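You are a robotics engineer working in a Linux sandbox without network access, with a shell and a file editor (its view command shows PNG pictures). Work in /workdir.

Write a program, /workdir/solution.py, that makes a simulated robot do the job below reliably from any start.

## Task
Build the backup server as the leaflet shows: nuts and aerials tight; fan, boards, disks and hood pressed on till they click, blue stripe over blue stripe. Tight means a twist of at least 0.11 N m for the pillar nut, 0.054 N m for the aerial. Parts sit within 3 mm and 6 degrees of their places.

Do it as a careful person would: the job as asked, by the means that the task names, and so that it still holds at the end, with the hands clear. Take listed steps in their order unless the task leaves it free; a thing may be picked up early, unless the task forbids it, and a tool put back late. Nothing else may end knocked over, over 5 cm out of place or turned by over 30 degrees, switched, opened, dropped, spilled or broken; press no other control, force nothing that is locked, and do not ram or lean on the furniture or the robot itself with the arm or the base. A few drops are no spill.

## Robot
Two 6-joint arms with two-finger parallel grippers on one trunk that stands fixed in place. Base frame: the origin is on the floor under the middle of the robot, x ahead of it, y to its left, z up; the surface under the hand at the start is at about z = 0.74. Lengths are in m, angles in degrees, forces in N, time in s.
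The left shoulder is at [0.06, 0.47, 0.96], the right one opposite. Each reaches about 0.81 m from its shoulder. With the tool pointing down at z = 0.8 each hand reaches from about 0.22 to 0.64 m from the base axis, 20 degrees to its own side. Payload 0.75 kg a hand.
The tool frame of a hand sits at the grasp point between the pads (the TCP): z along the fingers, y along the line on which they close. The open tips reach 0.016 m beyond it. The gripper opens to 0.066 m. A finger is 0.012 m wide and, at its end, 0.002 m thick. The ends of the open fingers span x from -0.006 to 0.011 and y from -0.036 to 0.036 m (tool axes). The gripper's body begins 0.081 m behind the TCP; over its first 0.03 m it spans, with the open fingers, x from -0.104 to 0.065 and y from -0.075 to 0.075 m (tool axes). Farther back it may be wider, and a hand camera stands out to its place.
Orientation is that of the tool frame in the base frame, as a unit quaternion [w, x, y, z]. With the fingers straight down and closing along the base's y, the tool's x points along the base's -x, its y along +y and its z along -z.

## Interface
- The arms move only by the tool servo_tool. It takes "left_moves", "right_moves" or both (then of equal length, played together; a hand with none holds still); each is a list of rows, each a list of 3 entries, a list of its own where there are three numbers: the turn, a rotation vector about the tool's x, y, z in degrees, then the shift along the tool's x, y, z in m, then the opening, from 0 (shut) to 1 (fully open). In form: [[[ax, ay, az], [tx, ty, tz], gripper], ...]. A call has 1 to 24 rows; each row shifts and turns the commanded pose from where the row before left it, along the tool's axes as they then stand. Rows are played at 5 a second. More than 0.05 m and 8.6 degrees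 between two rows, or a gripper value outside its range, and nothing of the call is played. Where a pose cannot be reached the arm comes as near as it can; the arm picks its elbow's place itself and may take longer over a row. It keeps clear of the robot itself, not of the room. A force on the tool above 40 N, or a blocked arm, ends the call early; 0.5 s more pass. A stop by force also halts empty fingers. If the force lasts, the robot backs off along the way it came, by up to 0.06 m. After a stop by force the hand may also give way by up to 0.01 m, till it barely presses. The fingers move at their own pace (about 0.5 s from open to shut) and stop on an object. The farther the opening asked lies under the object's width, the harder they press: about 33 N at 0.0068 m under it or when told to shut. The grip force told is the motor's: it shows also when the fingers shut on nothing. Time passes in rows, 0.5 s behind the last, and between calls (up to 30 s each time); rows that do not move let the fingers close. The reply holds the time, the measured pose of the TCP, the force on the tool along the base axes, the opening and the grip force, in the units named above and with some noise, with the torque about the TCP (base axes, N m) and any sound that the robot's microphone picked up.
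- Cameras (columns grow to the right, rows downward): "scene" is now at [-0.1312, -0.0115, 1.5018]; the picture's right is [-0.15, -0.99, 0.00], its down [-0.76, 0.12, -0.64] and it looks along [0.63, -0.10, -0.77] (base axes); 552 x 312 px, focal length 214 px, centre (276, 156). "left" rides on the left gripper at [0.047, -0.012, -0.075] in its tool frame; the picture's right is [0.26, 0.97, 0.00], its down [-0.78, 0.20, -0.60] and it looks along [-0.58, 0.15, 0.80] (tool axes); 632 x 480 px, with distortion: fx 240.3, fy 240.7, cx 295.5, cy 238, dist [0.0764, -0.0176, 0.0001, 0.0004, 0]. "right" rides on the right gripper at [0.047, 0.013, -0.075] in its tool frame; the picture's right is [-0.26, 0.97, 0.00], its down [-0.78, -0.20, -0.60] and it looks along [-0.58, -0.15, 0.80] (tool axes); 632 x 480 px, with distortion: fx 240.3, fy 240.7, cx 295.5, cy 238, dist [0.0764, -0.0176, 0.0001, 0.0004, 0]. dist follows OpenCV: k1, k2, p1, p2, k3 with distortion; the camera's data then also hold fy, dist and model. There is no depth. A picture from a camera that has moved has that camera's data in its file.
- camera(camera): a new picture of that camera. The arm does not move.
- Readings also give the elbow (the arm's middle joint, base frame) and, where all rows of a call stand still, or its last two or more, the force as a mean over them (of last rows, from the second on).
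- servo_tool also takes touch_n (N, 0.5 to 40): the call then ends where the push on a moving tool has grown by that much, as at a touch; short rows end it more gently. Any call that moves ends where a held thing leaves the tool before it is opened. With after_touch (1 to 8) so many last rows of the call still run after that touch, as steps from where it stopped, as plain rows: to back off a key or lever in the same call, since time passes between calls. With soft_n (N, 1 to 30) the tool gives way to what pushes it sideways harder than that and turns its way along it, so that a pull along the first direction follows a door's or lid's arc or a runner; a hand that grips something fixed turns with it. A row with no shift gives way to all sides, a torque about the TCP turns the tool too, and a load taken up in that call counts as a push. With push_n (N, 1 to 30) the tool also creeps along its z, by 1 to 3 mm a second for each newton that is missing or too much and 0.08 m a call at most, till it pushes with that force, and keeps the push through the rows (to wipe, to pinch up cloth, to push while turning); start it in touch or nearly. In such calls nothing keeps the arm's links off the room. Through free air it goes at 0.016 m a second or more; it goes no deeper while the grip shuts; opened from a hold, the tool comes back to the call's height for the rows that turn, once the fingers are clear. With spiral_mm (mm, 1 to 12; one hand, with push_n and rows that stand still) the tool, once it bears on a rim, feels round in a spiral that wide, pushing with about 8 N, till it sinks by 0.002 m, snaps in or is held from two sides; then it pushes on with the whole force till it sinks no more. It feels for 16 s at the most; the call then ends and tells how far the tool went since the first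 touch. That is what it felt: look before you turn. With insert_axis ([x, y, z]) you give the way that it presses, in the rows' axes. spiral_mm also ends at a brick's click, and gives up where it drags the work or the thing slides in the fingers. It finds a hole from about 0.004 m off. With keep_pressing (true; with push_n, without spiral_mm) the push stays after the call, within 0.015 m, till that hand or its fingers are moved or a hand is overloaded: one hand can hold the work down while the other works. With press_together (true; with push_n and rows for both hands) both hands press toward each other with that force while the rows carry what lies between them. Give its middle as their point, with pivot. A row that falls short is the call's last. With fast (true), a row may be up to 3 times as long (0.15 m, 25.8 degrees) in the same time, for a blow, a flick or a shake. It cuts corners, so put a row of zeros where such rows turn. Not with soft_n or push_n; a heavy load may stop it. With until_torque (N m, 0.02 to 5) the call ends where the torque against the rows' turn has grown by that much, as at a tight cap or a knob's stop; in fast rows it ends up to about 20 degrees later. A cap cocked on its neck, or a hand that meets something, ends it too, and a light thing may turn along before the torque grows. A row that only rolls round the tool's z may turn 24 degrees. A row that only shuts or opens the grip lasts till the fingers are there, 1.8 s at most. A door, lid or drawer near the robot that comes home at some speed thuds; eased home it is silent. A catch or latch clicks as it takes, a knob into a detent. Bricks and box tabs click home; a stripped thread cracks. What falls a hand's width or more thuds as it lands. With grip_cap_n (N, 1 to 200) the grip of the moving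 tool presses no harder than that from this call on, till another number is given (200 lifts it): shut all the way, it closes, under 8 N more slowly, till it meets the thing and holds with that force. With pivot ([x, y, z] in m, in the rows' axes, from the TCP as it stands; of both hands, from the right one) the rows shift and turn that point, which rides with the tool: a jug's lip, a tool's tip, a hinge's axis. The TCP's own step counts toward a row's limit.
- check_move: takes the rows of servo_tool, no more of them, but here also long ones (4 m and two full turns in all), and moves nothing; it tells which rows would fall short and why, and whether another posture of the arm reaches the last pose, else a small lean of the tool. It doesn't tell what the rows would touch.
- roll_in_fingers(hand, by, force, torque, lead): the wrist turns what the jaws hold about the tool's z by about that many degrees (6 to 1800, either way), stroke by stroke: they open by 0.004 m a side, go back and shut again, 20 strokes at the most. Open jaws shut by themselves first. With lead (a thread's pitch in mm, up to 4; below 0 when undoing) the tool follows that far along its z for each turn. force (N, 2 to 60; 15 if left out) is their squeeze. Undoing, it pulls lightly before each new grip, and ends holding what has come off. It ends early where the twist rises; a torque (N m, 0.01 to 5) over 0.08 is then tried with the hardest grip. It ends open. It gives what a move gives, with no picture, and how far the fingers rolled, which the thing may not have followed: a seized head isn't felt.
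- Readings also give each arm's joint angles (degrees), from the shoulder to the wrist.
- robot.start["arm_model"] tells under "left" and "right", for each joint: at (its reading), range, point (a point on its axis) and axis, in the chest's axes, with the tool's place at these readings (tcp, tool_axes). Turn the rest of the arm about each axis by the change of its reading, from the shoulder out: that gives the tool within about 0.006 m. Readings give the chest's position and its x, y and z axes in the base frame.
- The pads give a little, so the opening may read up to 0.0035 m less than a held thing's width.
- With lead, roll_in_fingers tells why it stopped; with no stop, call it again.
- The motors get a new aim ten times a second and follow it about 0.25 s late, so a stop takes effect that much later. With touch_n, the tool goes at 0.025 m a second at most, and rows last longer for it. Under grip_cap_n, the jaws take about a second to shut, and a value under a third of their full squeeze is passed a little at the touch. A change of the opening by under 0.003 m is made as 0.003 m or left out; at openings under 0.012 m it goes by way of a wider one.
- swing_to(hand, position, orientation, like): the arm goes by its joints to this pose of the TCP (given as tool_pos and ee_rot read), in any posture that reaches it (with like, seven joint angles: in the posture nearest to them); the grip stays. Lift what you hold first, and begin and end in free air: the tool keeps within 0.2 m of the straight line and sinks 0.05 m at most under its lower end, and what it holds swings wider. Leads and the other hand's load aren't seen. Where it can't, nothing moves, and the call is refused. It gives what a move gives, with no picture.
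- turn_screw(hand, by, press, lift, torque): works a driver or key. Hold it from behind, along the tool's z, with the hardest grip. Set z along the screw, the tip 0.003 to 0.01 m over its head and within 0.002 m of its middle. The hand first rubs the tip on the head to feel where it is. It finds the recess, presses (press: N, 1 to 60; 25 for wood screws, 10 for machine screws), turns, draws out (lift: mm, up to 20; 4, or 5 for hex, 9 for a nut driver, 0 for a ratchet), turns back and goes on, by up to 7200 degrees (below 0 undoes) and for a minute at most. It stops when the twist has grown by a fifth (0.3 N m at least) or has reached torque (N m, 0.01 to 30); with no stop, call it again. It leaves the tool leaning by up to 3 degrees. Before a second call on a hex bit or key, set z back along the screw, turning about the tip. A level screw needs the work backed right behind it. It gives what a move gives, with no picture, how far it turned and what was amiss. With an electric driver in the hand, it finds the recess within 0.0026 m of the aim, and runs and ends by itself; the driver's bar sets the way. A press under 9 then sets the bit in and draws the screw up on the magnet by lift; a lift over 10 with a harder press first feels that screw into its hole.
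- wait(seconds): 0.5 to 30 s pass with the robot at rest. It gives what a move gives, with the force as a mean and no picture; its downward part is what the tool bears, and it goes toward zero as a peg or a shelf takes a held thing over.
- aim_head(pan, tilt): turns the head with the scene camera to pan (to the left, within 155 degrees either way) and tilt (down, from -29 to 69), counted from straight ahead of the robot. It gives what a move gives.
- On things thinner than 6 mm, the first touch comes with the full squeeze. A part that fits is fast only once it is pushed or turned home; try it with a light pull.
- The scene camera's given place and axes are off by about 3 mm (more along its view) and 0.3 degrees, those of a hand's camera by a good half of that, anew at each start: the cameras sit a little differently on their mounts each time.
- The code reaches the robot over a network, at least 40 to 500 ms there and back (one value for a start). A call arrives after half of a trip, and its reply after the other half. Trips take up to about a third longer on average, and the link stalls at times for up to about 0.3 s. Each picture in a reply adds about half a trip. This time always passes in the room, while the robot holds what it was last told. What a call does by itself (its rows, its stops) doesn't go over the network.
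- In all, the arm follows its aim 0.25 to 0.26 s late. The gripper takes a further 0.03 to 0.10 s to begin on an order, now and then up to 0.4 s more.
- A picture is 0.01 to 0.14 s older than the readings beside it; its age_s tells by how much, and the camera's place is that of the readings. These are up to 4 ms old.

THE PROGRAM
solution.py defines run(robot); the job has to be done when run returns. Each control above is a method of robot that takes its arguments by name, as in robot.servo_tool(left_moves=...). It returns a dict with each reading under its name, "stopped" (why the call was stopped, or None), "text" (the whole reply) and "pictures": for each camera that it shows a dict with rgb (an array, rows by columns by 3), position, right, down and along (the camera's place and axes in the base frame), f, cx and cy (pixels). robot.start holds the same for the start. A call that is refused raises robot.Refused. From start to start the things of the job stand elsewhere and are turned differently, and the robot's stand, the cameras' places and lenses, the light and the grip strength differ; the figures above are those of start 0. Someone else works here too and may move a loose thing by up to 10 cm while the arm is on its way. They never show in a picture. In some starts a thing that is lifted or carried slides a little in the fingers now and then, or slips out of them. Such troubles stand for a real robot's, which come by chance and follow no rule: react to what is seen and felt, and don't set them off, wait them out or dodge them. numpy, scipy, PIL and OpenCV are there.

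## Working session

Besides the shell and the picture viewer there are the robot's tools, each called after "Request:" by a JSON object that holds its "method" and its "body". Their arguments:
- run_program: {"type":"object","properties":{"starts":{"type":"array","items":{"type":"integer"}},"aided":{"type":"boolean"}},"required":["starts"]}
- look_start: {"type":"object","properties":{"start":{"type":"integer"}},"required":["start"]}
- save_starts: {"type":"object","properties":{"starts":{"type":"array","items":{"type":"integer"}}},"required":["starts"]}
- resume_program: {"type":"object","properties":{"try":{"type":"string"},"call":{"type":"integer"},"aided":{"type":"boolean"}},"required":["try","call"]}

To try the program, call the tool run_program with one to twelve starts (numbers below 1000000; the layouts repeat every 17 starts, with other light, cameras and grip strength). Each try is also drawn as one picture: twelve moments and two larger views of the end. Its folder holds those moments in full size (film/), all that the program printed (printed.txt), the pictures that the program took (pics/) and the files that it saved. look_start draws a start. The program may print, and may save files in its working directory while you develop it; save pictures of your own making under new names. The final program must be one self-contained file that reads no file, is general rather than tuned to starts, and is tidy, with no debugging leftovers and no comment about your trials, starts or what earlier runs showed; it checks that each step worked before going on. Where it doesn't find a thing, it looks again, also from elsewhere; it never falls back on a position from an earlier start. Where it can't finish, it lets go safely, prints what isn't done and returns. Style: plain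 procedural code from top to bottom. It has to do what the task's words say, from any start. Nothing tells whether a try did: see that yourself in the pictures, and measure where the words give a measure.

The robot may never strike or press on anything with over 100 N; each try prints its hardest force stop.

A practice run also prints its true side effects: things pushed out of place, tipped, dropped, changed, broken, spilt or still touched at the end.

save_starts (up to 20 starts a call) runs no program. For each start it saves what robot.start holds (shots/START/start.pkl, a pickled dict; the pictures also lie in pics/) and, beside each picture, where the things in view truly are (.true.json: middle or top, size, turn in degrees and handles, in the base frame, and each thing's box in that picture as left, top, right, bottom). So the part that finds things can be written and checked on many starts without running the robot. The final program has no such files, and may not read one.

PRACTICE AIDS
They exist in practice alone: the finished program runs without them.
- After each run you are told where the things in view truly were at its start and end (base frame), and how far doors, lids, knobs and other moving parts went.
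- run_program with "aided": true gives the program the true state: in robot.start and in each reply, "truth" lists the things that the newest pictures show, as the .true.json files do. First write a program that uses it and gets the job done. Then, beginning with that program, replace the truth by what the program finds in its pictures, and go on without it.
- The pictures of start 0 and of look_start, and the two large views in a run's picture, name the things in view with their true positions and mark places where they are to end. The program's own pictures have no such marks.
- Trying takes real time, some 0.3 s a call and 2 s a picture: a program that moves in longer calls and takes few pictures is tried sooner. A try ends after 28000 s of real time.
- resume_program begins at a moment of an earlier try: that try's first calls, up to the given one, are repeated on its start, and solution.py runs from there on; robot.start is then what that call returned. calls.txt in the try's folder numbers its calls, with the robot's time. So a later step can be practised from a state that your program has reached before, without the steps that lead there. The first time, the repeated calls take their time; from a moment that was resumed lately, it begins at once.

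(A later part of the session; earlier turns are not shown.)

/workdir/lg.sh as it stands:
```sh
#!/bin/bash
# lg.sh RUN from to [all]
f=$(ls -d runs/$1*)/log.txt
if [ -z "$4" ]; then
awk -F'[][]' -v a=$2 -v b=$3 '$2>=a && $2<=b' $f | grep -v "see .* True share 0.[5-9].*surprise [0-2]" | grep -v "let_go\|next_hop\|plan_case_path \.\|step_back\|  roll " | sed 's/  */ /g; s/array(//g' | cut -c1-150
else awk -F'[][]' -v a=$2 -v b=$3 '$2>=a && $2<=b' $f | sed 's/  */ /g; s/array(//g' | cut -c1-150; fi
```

View /workdir/v/a.png

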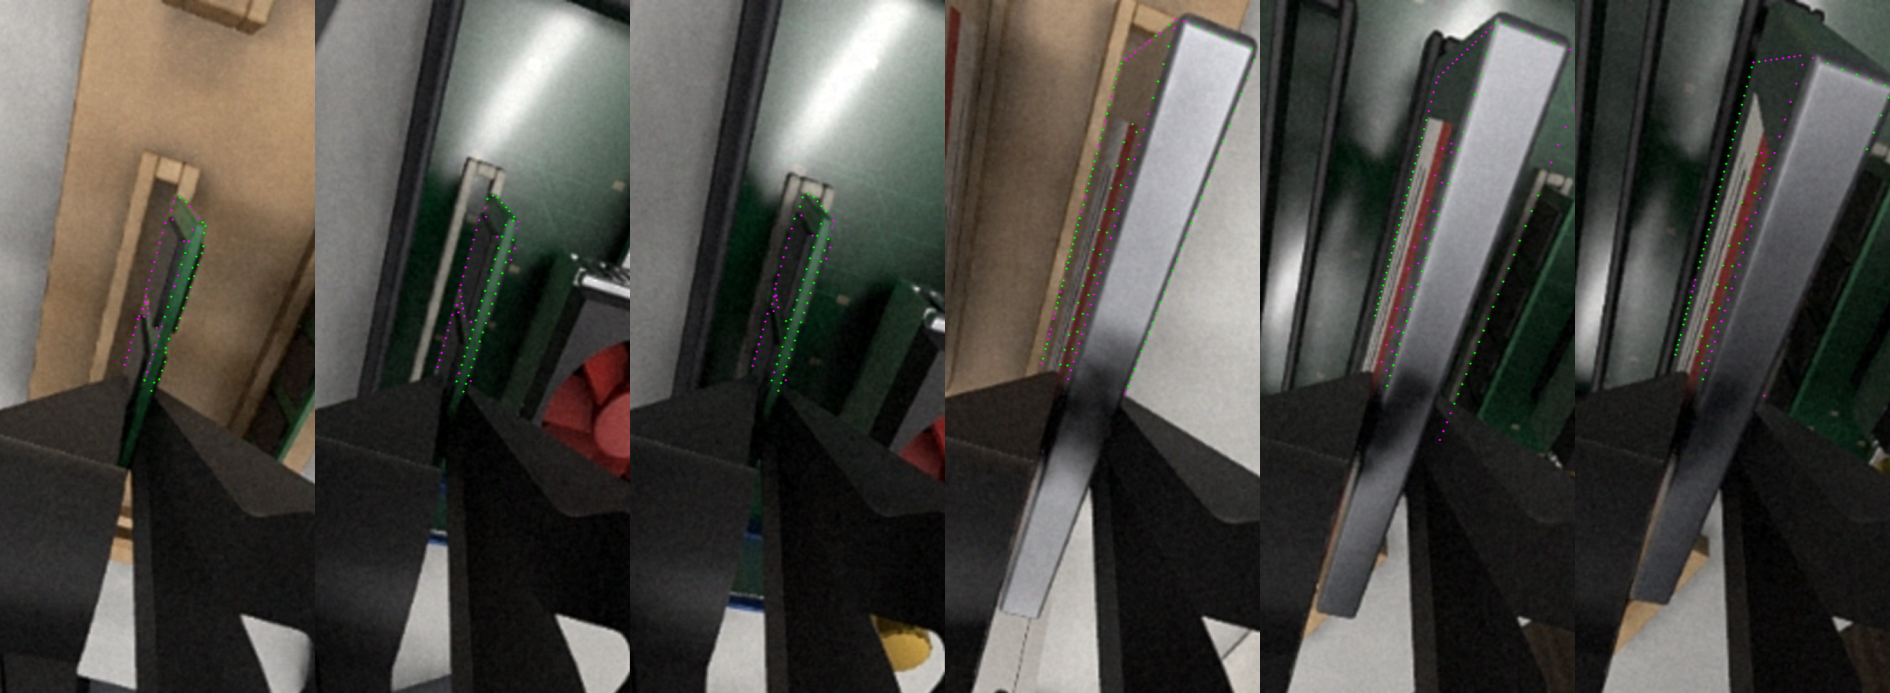

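```bash
cd /workdir && ./lg.sh 042_start2 711 760 | cut -c1-140 | head -20; echo ...; ./lg.sh 042_start2 959 1205 | cut -c1-140 | grep -v "take_again\|sliding" | head -90
```

```text
[711] see case True share 0.43 n 559 surprise 0.9 [ 0.3 -0. 0.1 0. -0. -0.1]
[711] PRINT Setback with the disk 1: the disk 1 has not clicked
[711] plan_case_path done 2s 
[711] slide_case .
[711] pick left case [451 113 740 25 0] lean -8 w 16
[715] see case True share 0.60 n 387 surprise 3.1 [ 0.6 -3.8 -0.1 -0.3 -0. -0.4]
[720] pick done 23s ('F [ 6. -3.5 -0.3] T [-0.22 0.14 -0.13] w 16.0 sq 30', [-0.2, 0. , 0.1, 0. , 0.2, -0. ]))
[722] see case False share 0.15 n 291 surprise 1.1 [ 0.3 0.4 0.5 -0.1 -1.2 -1.1]
[722] see case False share 0.15 n 280 surprise 0.6 [-0.3 0.2 -0.1 0.3 0.9 -0.6]
[722] lose case
[722] PRINT Setback with the disk 1: the case is not where it was
[727] find case
[743] find done 24s ([464., 98., 740.]), 'true [0.463, 0.097, 0.757] yaw 25.0 tilt 0 est-true [1. 1. 0.]')
[743] plan_case_path done 2s 
[743] slide_case .
[743] pick left case [464 98 740 25 0] lean 0 w 16
[749] see case True share 0.48 n 352 surprise 1.0 [ 0.2 -0.1 0.2 0. 0.1 0.1]
[752] pick done 14s ('F [ 1.4 -1.7 -0.3] T [-0.11 -0.28 0.1 ] w 16.0 sq 30', [-0.2, 0. , 0.7, -0. , -0. , -0. ]))
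[754] see case False share 0.20 n 260 surprise 3.5 [ 0.4 7.1 -0.1 -0.9 1. -8.5]
[754] see case False share 0.19 n 264 surprise 2.9 [ 0.5 6.9 0. -1.3 1. -8.4]
...
[959] see case False share 0.06 n 170 surprise 2.2 [-3.6 1.2 2. -0.7 3.1 -1.9]
[959] see case False share 0.18 n 265 surprise 3.2 [ 0.5 7.8 -0.1 -0.1 1.6 -9.3]
[959] lose case
[959] PRINT Setback with the disk 1: the case is not where it was
[959] BUILT disk 1 False calls 308 real 656 true [0.492, 0.124, 0.794] yaw 35.0 tilt 9 est-true [ 5. -3. -7.]
[959] CHECKPOINT done disk 1 call 959
[959] find case
[960] <servo_tool> stopped in row 7 (left hand): the arm was blocked; the commanded pose is now the measured one []
[961] PRINT Setback with the disk 2: the left hand met something
[965] see case False share 0.44 n 429 surprise 6.4 [ 0.3 -1.5 3.5 0.7 -0.6 -0.7]
[965] see case False share 0.47 n 429 surprise 6.5 [ 0.3 -1.6 3.4 0.9 -0.7 -0.6]
[965] lose case
[965] PRINT Setback with the disk 2: the case is not where it was
[966] find case
[982] find done 26s ([453., 102., 741.]), 'true [0.451, 0.103, 0.762] yaw 44.0 tilt 3 est-true [ 3. -1. -4.]')
[982] pick left disk 2 [609 261 753 -84 0] lean 8 w 10
[986] see disk 2 False share 0.32 n 122 surprise 1.6 [-0.1 0.1 -0.1 -0.4 0.1 -1.6]
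[988] see disk 2 True share 0.35 n 149 surprise 2.8 [0.4 0.1 0.1 0.3 2.7 0.2]
[994] pick done 27s ('F [-9.4 4.1 0.2] T [ 0.02 -0.1 -0.04] w 8.8 sq 30', [ 2.6, -0. , -2.2, 0. , 0.2, -0. ]))
[996] line_up left [77 0 12 0 0] 0.0201
[999] see case True share 0.53 n 228 surprise 4.2 [ 0.3 2.8 1.6 1. -0.3 1.4]
[1001] see case True share 0.46 n 234 surprise 3.8 [ 1. -0.1 1.1 0.3 -0.2 -0. ]
[1005] line_up done 27s [ 2.6 -0. -2.3 0. 0.2 -0. ]
[1006] push to 14.1 2N -> [ 0.1 -2. 15.2] [-1. -0.1 0.3] F [ 6. -5.6 15.6] T [0.2 0.27 0.16] w 8.8 sq 30
[1007] push to 10.2 3N -> [ 0.7 -3.8 12.1] [-0.2 -0.1 -0.1] F [ 2.1 -0.2 5.8] T [0.25 0.17 0.06] w 8.8 sq 30
[1008] push to 7.1 3N -> [-0.2 -4.1 10.6] [-1.1 0. -0.1] F [ 3.4 -1.9 -0.3] T [ 0.1 -0.08 -0.14] w 8.8 sq 30
[1009] push to 5.6 3N -> [ 0.2 -7.4 6.1] [-1.1 -0.4 -0.1] F [ 5.9 -2.8 7.7] T [ 0.07 -0.04 -0.03] w 8.8 sq 30
[1010] push to 1.1 5N -> [ 0.3 -5.3 6.3] [-1.3 0.2 0.3] F [11.4 -8.9 16.6] T [0.16 0.09 0. ] w 8.8 sq 30
[1011] push to 1.3 8N -> [ 0.4 -4.9 6.2] [-0.7 -0.1 0.1] F [ 0.2 3. 16. ] T [ 0.03 0.01 -0.1 ] w 8.8 sq 30
[1013] push to 14.1 2N -> [0.3 1.7 7.2] [-0.2 -0. 0.2] F [ 7.8 -6. 10.2] T [ 0.17 0.26 -0.05] w 8.8 sq 30
[1014] push to 2.2 3N -> [ 1. -5.5 6.2] [-1.7 -0.1 0.3] F [-2. 1.8 12.1] T [ 0.13 0.14 -0.06] w 8.8 sq 30
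[1015] push to 1.2 3N -> [ 0.3 -2.1 6.8] [-1.2 -0.4 -0.2] F [ 4.8 -2.2 13.5] T [-0.12 -0.16 0.11] w 8.8 sq 30
[1016] push to 1.8 3N -> [ 0.2 -1.6 6.7] [-0.6 0.2 0.2] F [-7.5 5.7 9.2] T [-0.19 -0.2 -0.04] w 8.8 sq 30
[1017] push to 1.7 5N -> [ 0.5 -2.2 6.5] [-1.1 -0.4 -0. ] F [ 3.1 -1.3 19.2] T [ 0.14 0.12 -0.03] w 8.8 sq 30
[1018] push to 1.5 8N -> [ 0.6 -2.1 6.4] [-0.7 0.5 0.5] F [ 4.7 -3.3 17.4] T [ 0.24 0.28 -0.04] w 8.8 sq 30
[1022] see case True share 0.43 n 590 surprise 4.0 [ 0.7 2.3 4.1 0.8 -0.6 0.6]
[1022] see disk 2 True share 0.67 n 79 surprise 3.2 [ 1.5 13.5 1.4 14.7 0.1 -0.7]
[1023] WATCH disk 2 [-0.8 0.4 21.6 -0.1 -0.2 0.3] -> [ 0.2 10.6 27.7 13.9 -0.2 -0.9]
[1024] push to 14.1 2N -> [ 0.9 0.2 16.4] [-0.9 -0.1 0.3] F [ 7.4 -4.8 2.3] T [ 0.15 0.15 -0.07] w 8.8 sq 29
[1026] push to 14.1 2N -> [ 1.5 -3.6 12.6] [-1.2 -0.5 0.1] F [10.1 -5.9 10.8] T [0.23 0.12 0.01] w 8.8 sq 30
[1027] push to 7.6 3N -> [ 1.4 -3.1 3.1] [ 0.2 0.1 -0.3] F [-1. 0. 1.7] T [-0.02 0.02 -0.07] w 8.8 sq 30
[1028] push to 0.0 3N -> [ 2.1 -3.1 -2.1] [-0.3 -0.3 0.1] F [ 0.3 1.3 10.9] T [-0.08 -0.19 -0.15] w 8.8 sq 30
[1029] push to 0.0 9N -> [ 1.9 -3. -2.2] [0.3 0.3 0. ] F [-0.3 0.4 12.5] T [-0.04 0.02 -0.14] w 8.8 sq 30
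[1030] push to 0.0 14N -> [ 2.1 -2.2 -1.8] [-0.7 -0.1 0.3] F [ 7.1 -2. 4.5] T [-0.17 -0.32 -0.21] w 8.8 sq 31
[1031] push to 0.0 19N -> [ 1.1 -1. -2.2] [0.7 0.3 0.3] F [-2.7 4.2 20.8] T [ 0.03 -0.18 -0.05] w 8.8 sq 30
[1032] push to 0.0 24N -> [ 0.7 -0.1 -2.1] [-0.4 -0.2 0.1] F [ 4.8 -0.3 13.8] T [-0.08 -0.42 -0.14] w 8.8 sq 30
[1033] <servo_tool> None ['heard: snap']
[1033] push to 0.0 29N -> [ 0.8 0.5 -3.5] [1.1 1.2 0.8] F [-2.6 2. 30.8] T [ 0.11 0.08 -0.09] w 8.8 sq 30
[1037] see case True share 0.46 n 380 surprise 3.1 [ 0.6 0.7 1.1 0.5 -0.3 0.5]
[1037] BUILT disk 2 True calls 78 real 240 true [0.504, 0.156, 0.792] yaw 46.0 tilt 5 est-true [ 2. 1. -2.]
[1037] CHECKPOINT done disk 2 call 1037
[1037] pick right hood [ 572 -156 740 -22 0] lean -32 w 14
[1050] pick done 27s ('F [ 2.3 3.7 -0.3] T [-0.19 -0.06 -0.08] w 15.6 sq 30', [ 0.2, -0. , -0.4, 0. , -0. , 0. ]))
[1052] line_up right [0 0 9 0 0] 0.0156
[1055] see case None None
[1057] see case None None
[1061] line_up done 29s [ 1. -0.3 0.3 -0. -0. 0.1]
[1062] push to 9.6 2N -> [ 2.1 -0.3 8.7] [-0. -0.5 0.2] F [1.5 2.5 8.7] T [-0.04 0.28 0.2 ] w 15.6 sq 30
[1063] push to 3.7 3N -> [ 2.7 -0.5 9. ] [ 0.1 -0.3 0.1] F [-5.9 -9.8 6.8] T [-0.04 0.02 0.24] w 15.6 sq 30
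[1064] push to 4.0 3N -> [ 3.2 -0.6 9. ] [-0. -0.4 -0.1] F [ -5.3 -10.2 7.4] T [0.08 0.21 0.28] w 15.6 sq 30
[1065] push to 4.0 3N -> [ 3.4 -0.5 9. ] [ 0.3 -0.3 -0.1] F [-6.4 -9.6 5.4] T [ 0.19 0.16 -0.03] w 15.6 sq 30
[1066] push to 4.0 5N -> [ 4.6 -0.8 8.9] [ 0.2 -0.7 0. ] F [-2.4 -6.7 10.2] T [ 0.39 -0.22 0.07] w 15.6 sq 30
[1067] push to 3.9 8N -> [ 3.9 -0.5 8.9] [ 0.4 -0.1 -0.3] F [-0.9 -4. 11.8] T [ 0.04 -0.1 0.02] w 15.6 sq 30
[1069] push to 9.6 2N -> [-0.5 0.7 8.7] [-0. -0.4 0.1] F [ 4.3 6.3 -3.7] T [ 0.19 -0.28 0. ] w 15.6 sq 30
[1070] push to 3.7 3N -> [0.5 1.1 8.5] [ 0.1 -0.4 -0.1] F [ -6.5 -11.1 5.8] T [ 0.03 -0.02 0.14] w 15.6 sq 30
[1071] push to 3.5 3N -> [2.2 0.5 8.4] [ 0.5 -0.6 -0.2] F [ 0.1 -1.3 7.2] T [-0.24 0.28 0.11] w 15.6 sq 30
[1072] push to 3.4 3N -> [2.7 0.2 8.7] [-0. -0.8 -0.1] F [-4. -7.8 4.9] T [ 0.16 -0.18 -0.01] w 15.6 sq 30
[1073] push to 3.7 5N -> [2.5 0.3 8.6] [ 0.2 -0.6 -0.1] F [1.2 0.3 7.7] T [ 0.24 -0.27 0.09] w 15.6 sq 30
[1074] push to 3.6 8N -> [0.6 1. 8.2] [ 0.3 -0.3 -0.1] F [ 2.4 2.2 11.6] T [ 0.26 -0.3 -0.02] w 15.6 sq 30
[1078] see case False share 0.18 n 238 surprise 2.0 [ 2.8 -1.4 0.8 -0.1 -0.3 -0.4]
[1079] WATCH hood [-0.6 -0.4 14.5 -0.1 0.2 0.1] -> [ 3.3 10.8 17.5 -0. -0.9 0.6]
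[1080] push to 9.6 2N -> [-0. 9.5 12.4] [ 0.8 -0.7 0.5] F [ 5.1 11.8 -2.3] T [ 0.29 0.1 -0.09] w 15.6 sq 30
[1082] push to 9.6 2N -> [-0.3 9.4 8.3] [ 0.7 -0.3 0.5] F [-1.5 0.4 0.4] T [ 0.1 0.28 -0.05] w 15.6 sq 30
[1083] push to 3.3 3N -> [ 1.3 10.3 6.4] [-0.1 -0.4 0.2] F [2.6 1.8 8.2] T [-0.23 0.21 0.23] w 15.6 sq 30
[1084] push to 1.4 3N -> [ 2.1 10.1 6.3] [ 0.1 -0.7 0.2] F [2.6 5.2 9.9] T [-0.17 0.08 0.06] w 15.6 sq 30
[1085] push to 1.3 3N -> [ 2. 10.2 6.6] [ 0.2 -0.5 0. ] F [ 0.2 -1. 5.8] T [ 0.06 -0.1 0.06] w 15.6 sq 30
[1086] push to 1.6 5N -> [ 1.6 10.6 6.6] [ 0.2 -0.6 0.1] F [-4. -7.6 10.1] T [ 0.39 -0.29 0.01] w 15.6 sq 30
[1087] push to 1.6 8N -> [ 1.7 10.4 6.2] [ 0.5 -0.2 -0.1] F [-1.2 -3.3 10.5] T [ 0.18 -0.17 0.18] w 15.6 sq 30
[1089] push to 9.6 2N -> [-2.9 9.9 7.7] [ 0.9 -0.3 0.6] F [ 7.1 15. -3. ] T [ 0.12 0.14 -0.28] w 15.6 sq 30
[1090] push to 2.7 3N -> [-2.4 10.7 6.5] [-0.1 -0.2 0.2] F [-0.3 -3.8 5.3] T [-0.24 0.1 0.06] w 15.6 sq 30
[1091] push to 1.5 3N -> [ 2. 10.8 6.1] [ 0.2 -1.3 0.3] F [-1. -2.7 6.2] T [ 0.16 -0.18 0.03] w 15.6 sq 30
[1092] push to 1.1 3N -> [ 0.2 10.9 6.2] [ 0.2 -0.6 0.1] F [-1.4 -4.4 4.1] T [ 0.08 -0.14 -0.01] w 15.6 sq 30
[1093] push to 1.2 5N -> [ 0.4 11.4 6.3] [-0.1 -1.1 0.4] F [ 4.8 7.2 11.2] T [-0.01 -0.08 -0.12] w 15.6 sq 30
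[1094] push to 1.3 8N -> [-0.2 11.1 6.4] [ 0.6 -0.5 0.1] F [-1.5 -2.8 10.1] T [ 0. -0.14 0.11] w 15.6 sq 30
[1096] push to 9.6 2N -> [-1. 9.6 7.1] [1. 0. 0.7] F [-7.7 -7.1 0.7] T [ 0.27 0.1 -0.24] w 15.6 sq 30
[1097] push to 2.1 3N -> [-0. 10.1 6.6] [-0.3 -0.3 0.4] F [-1.6 -5.2 5.2] T [-0.2 -0.07 0.1 ] w 15.6 sq 30
[1098] push to 1.6 3N -> [3.2 9.5 6.4] [ 0.3 -1. 0.1] F [1.5 3.8 8.6] T [-0.11 0.22 0.2 ] w 15.6 sq 30
[1099] push to 1.4 3N -> [ 2. 10. 6.7] [ 0.1 -0.8 -0. ] F [-1.9 -6.7 4.1] T [ 0.31 -0.28 0.03] w 15.6 sq 30
[1100] push to 1.7 5N -> [ 1.1 10.6 6.6] [ 0.4 -0.3 -0.1] F [-4.6 -8.3 6.3] T [ 0.28 -0.31 0.11] w 15.6 sq 29
[1101] push to 1.6 8N -> [ 1.4 11.2 6.3] [ 0.3 -0.8 0.2] F [-1.7 -5.2 12. ] T [ 0.27 -0.42 -0.05] w 15.6 sq 30
```

```bash
cd /workdir; ls; wc -l src/*; cat src/10_geometry.py src/15_kinematics.py src/20_shapes.py
```

```text
allmock.sh
allplan.sh
an1.py
an2.py
an3.py
an4.py
ba0.py
base_explore.py
build.py
c3.py
c4.py
c5.py
c6.py
c_case.py
c_case2.py
c_models.py
c_nut.py
c_nut2.py
c_nut3.py
c_parts.py
c_pts.py
c_pts2.py
cal2.py
calib.py
casefits.pkl
ckcam.py
dev.py
ed.py
exp
fing0.py
fing1.py
fitsag.py
full.py
kerr.py
kin.py
lay.py
lg.sh
m.py
mock.py
models_p.py
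mont.py
pics
plot.py
rp.py
runs
shots
solution.py
src
src_old
start0
sv.py
t1.py
t2.py
t3.py
t4.py
t_plan.py
t_search.py
tf.py
truth_tab.py
v
    80 src/10_geometry.py
    49 src/15_kinematics.py
   122 src/20_shapes.py
   117 src/25_parts.py
   230 src/30_vision.py
   162 src/35_world.py
   184 src/40_arms.py
   114 src/42_room.py
   139 src/45_looking.py
   296 src/47_search.py
   187 src/50_grips.py
    98 src/55_case.py
   115 src/60_handling.py
    64 src/65_ways.py
   220 src/70_fitting.py
    71 src/80_job.py
  2248 total
import numpy as np
import cv2
from scipy.spatial import ConvexHull
from scipy.spatial.transform import Rotation

MM = 0.001
DEG = np.pi / 180
TABLE_Z = 0.74
HANDS = ("left", "right")
X, Y, Z = np.eye(3)


# ---------------------------------------------------------------- frames

def turn(axis, angle):
    """The rotation about a unit axis; an array of angles gives an array of rotations."""
    cross = np.array([[0, -axis[2], axis[1]], [axis[2], 0, -axis[0]], [-axis[1], axis[0], 0]])
    angle = np.asarray(angle)[..., None, None]
    return np.eye(3) + np.sin(angle) * cross + (1 - np.cos(angle)) * (cross @ cross)


def frame(R=np.eye(3), p=(0, 0, 0)):
    T = np.tile(np.eye(4), np.broadcast_shapes(np.shape(R)[:-2], np.shape(p)[:-1]) + (1, 1))
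    T[..., :3, :3] = R
    T[..., :3, 3] = p
    return T


def shift(x=0.0, y=0.0, z=0.0):
    return frame(p=(x, y, z))


def spin(axis, angle):
    return frame(turn(axis, angle))


def flat(x, y, yaw, z=TABLE_Z):
    return frame(turn(Z, yaw), (x, y, z))


def above(pose, height):
    return shift(z=height) @ pose


def inverse(T):
    return frame(T[:3, :3].T, -T[:3, :3].T @ T[:3, 3])


def apply(T, points):
    return np.asarray(points) @ T[:3, :3].T + T[:3, 3]


def from_twist(v):
    return frame(Rotation.from_rotvec(v[..., 3:]).as_matrix(), v[..., :3])


def to_twist(T):
    return np.r_[T[:3, 3], Rotation.from_matrix(T[:3, :3]).as_rotvec()]


def adjoint(T):
    """Takes a twist in the frame T to the same twist in T's parent frame."""
    R = T[:3, :3]
    return np.block([[R, np.cross(T[:3, 3], R.T).T], [np.zeros((3, 3)), R]])


def heading(T):
    return np.arctan2(T[1, 0], T[0, 0])


def wrap(angle):
    return (angle + np.pi) % (2 * np.pi) - np.pi


def norm(v):
    return np.linalg.norm(v, axis=-1)


def unit(v):
    return v / np.maximum(norm(v), 1e-12)[..., None]


# ---------------------------------------------------------------- the arm's build

SHOULDERS = {"left": np.array([0.06, 0.47, 0.96]), "right": np.array([0.06, -0.47, 0.96])}
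JOINT_SIGNS = {"left": np.array([-1, 1, 1, -1, 1, -1]), "right": np.ones(6)}
JOINT_AXES = (Z, Y, Y, Z, Y, Z)
LINKS = ((0, 0, 0), (0, 0, 0), (0.0595, 0, 0.3), (0, 0, 0.3), (0, 0, 0), (0, 0, 0))
UPPER_ARM, ELBOW_OFFSET, FOREARM, HAND_LENGTH = np.hypot(0.0595, 0.3), np.arctan2(0.0595, 0.3), 0.3, 0.1998
JOINT_LOW = np.array([-150, -70, 33, -125, 12, -168]) * DEG
JOINT_HIGH = np.array([150, 68, 160, 125, 120, 168]) * DEG
STIFFNESS = np.array([43, 265, 227, 10, 45, 10.4])
DOWN = np.diag([-1.0, 1, -1])


def joint_frames(hand, joints):
    frames = [frame(p=SHOULDERS[hand])]
    for axis, link, angle in zip(JOINT_AXES, LINKS, joints):
        frames.append(frames[-1] @ frame(turn(axis, angle), link))
    return frames[1:]


def tool_pose(hand, joints):
    return joint_frames(hand, joints)[-1] @ shift(z=HAND_LENGTH)


def jacobian(hand, joints):
    """Shift and turn of the TCP (base axes) for a turn of each joint."""
    frames = joint_frames(hand, joints)
    tcp = apply(frames[-1], HAND_LENGTH * Z)
    axes = np.array([T[:3, :3] @ axis for T, axis in zip(frames, JOINT_AXES)])
    return np.r_[np.cross(axes, tcp - [T[:3, 3] for T in frames]).T, axes.T]


def joints_for(hand, pose):
    """Joint angles for one pose of the tool or for an array of poses."""
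    wrist = pose[..., :3, 3] - HAND_LENGTH * pose[..., :3, 2] - SHOULDERS[hand]
    bend = np.arccos(np.clip((norm(wrist) ** 2 - UPPER_ARM ** 2 - FOREARM ** 2) / (2 * UPPER_ARM * FOREARM), -1, 1))
    upper = (np.arctan2(norm(wrist[..., :2]), wrist[..., 2])
             - np.arctan2(FOREARM * np.sin(bend), UPPER_ARM + FOREARM * np.cos(bend)))
    waist = np.arctan2(wrist[..., 1], wrist[..., 0])
    rest = np.swapaxes(turn(Z, waist) @ turn(Y, upper + bend), -1, -2) @ pose[..., :3, :3]
    return np.stack([waist, upper - ELBOW_OFFSET, bend + ELBOW_OFFSET, np.arctan2(rest[..., 1, 2], rest[..., 0, 2]),
                     np.arccos(np.clip(rest[..., 2, 2], -1, 1)), np.arctan2(rest[..., 2, 1], -rest[..., 2, 0])], -1)


def joint_room(joints):
    """How far the joint nearest to a limit is from it; below zero, the posture is out of reach."""
    return np.minimum(joints - JOINT_LOW, JOINT_HIGH - joints).min(-1)


# ---------------------------------------------------------------- solids

# Colour of a face that looks up, colour of one that looks sideways, and how far its brightness may stray.
LOOKS = {
    "table": ((175, 177, 170), (175, 177, 170), 25),
    "black": ((52, 52, 52), (20, 20, 20), 8),
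    "board": ((38, 92, 58), (25, 70, 38), 8),
    "dark": ((22, 22, 22), (15, 15, 15), 5),
    "gold": ((195, 160, 70), (195, 160, 70), 10),
    "white": ((195, 193, 175), (75, 78, 62), 10),
    "blue": ((45, 72, 125), (18, 38, 68), 5),
    "red": ((150, 42, 42), (105, 25, 25), 10),
    "wood": ((180, 142, 98), (110, 80, 48), 10),
    "hood": ((122, 130, 143), (58, 58, 60), 10),
    "grey": ((78, 78, 78), (26, 26, 26), 8),
    "brass": ((165, 130, 35), (135, 105, 20), 30),
    "steel": ((190, 190, 190), (115, 115, 112), 60),
    "lid": ((205, 205, 205), (40, 80, 52), 30),
    "azure": ((70, 100, 170), (30, 45, 90), 8),
    "fins": ((60, 60, 60), (105, 105, 102), 50),
    "chip": ((45, 42, 40), (45, 38, 30), 10),
    "green": ((62, 135, 90), (25, 70, 38), 12),
    "finger": ((22, 22, 22), (22, 22, 22), 10),
}


def block(x, y, half_x, half_y, z0, z1, look, seen=1.0):
    """A box, in mm. `seen` is the share of its edges to look for; with 0 it only hides what lies behind it."""
    return [dict(middle=np.array([x, y, (z0 + z1) / 2]) * MM, half=np.array([half_x, half_y, (z1 - z0) / 2]) * MM,
                 look=look, seen=seen, taper=None)]


def rod(x, y, radius, z0, z1, look, seen=1.0, taper=1.0):
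    return [dict(block(x, y, radius, radius, z0, z1, look, seen)[0], taper=taper)]


def fence(x, y, half_x, half_y, wall, z0, z1, look):
    """Four walls round a rectangle with these outer measures."""
    return [solid for s in (-1, 1) for solid in
            block(x + s * (half_x - wall / 2), y, wall / 2, half_y, z0, z1, look)
            + block(x, y + s * (half_y - wall / 2), half_x - wall, wall / 2, z0, z1, look)]


def circle(count):
    angles = np.arange(count) * 2 * np.pi / count
    return np.c_[np.cos(angles), np.sin(angles), np.zeros(count)]


def solid_corners(solid):
    if "corners" in solid:
        return solid["corners"]
    if solid["taper"] is None:
        corners = np.array([[x, y, z] for x in (-1, 1) for y in (-1, 1) for z in (-1, 1)])
    else:
        corners = np.r_[circle(14) - Z, circle(14) * solid["taper"] + Z]
    return solid["middle"] + corners * solid["half"]


def solid_edges(solid):
    """Points along the edges of a solid, and the step from each to the next."""
    if not solid["seen"]:
        return np.zeros((0, 3)), np.zeros((0, 3))
    half, points, steps = solid["half"], [], []
    if solid["taper"] is None:
        for a, b, c in ((0, 1, 2), (1, 2, 0), (2, 0, 1)):
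            count = int(2 * half[a] / (1.5 * MM))
            along = np.outer((np.arange(count) + 0.5) * 2 / max(count, 1) - 1, np.eye(3)[a])
            for side in (np.eye(3)[b] * i + np.eye(3)[c] * j for i in (-1, 1) for j in (-1, 1)):
                points.append(along + side)
                steps.append(np.tile(np.eye(3)[a] * 2 / max(count, 1), (count, 1)))
    else:
        ring = circle(max(12, int(2 * np.pi * half[0] / (1.5 * MM))))
        for size, end in ((1.0, -Z), (solid["taper"], Z)):
            points.append(ring * size + end)
            steps.append(np.cross(Z, ring) * size * 2 * np.pi / len(ring))
    return solid["middle"] + np.vstack(points) * half, np.vstack(steps) * half


def rod_outline(solid, eye):
    """Points along the two outlines of a rod, as seen from `eye`."""
    middle, half = solid["middle"], solid["half"]
    count = int(2 * half[2] / (1.5 * MM))
    apart = (eye - middle) / half
    slope, mean = (solid["taper"] - 1) / 2, (solid["taper"] + 1) / 2
    cosine = (mean + slope * apart[2]) / max(norm(apart[:2]), 1e-9)
    if count == 0 or abs(cosine) > 0.9:
        return np.zeros((0, 3)), np.zeros((0, 3))
    height = np.tile((np.arange(count) + 0.5) * 2 / count - 1, 2)[:, None]
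    angle = np.arctan2(apart[1], apart[0]) + np.repeat([-1, 1], count) * np.arccos(cosine)
    out = np.c_[np.cos(angle), np.sin(angle), np.zeros(2 * count)]
    return middle + (out * (mean + slope * height) + Z * height) * half, (out * slope + Z) * half * 2 / count


def make_shape(solids):
    planes = [np.unique(ConvexHull(solid_corners(s)).equations.round(7), axis=0) for s in solids]
    edges = [solid_edges(s) for s in solids]
    corners = np.vstack([solid_corners(s) for s in solids])
    return dict(solids=solids, planes=np.vstack(planes), first=np.cumsum([0] + [len(p) for p in planes])[:-1],
                points=np.vstack([e[0] for e in edges]), steps=np.vstack([e[1] for e in edges]),
                owner=np.concatenate([np.full(len(e[0]), i) for i, e in enumerate(edges)]),
                looks=np.array([np.hstack(LOOKS[s["look"]]) for s in solids], float),
                seen=np.array([s["seen"] for s in solids], float), low=corners.min(0), high=corners.max(0))


def hull(corners, look):
    """A convex solid round these corners (mm) that only hides things."""
    return [dict(corners=np.array(corners, float) * MM, look=look, seen=0, taper=None)]


def finger_shape(side):
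    """A finger in the tool's axes, with its pad in the plane y = 0."""
    wedge = [(9, -0.3, 17.3), (-2.4, -0.3, 17.3), (9, 1.5, 17.3), (25.5, 1, -42), (21, 30, -45),
             (-24, 5, -45), (-22, 30, -45), (-15, -0.3, -56)]
    base = [(x, y, z) for y in (3.5, 26) for x, z in ((23, -40.5), (28.5, -45), (29.5, -51), (23, -72), (-25, -72), (-25, -45))]
    return make_shape([s for part in (wedge, base) for s in hull(np.array(part) * (1, side, 1), "finger")])


FINGERS = {side: finger_shape(side) for side in (-1, 1)}
HAND_BODY = make_shape(block(0, 0, 30, 80, -111, -79, "finger", 0) + block(-21, 0, 88, 30, -130, -75, "finger", 0)
                       + block(0, 0, 45, 45, -250, -111, "finger", 0))
```

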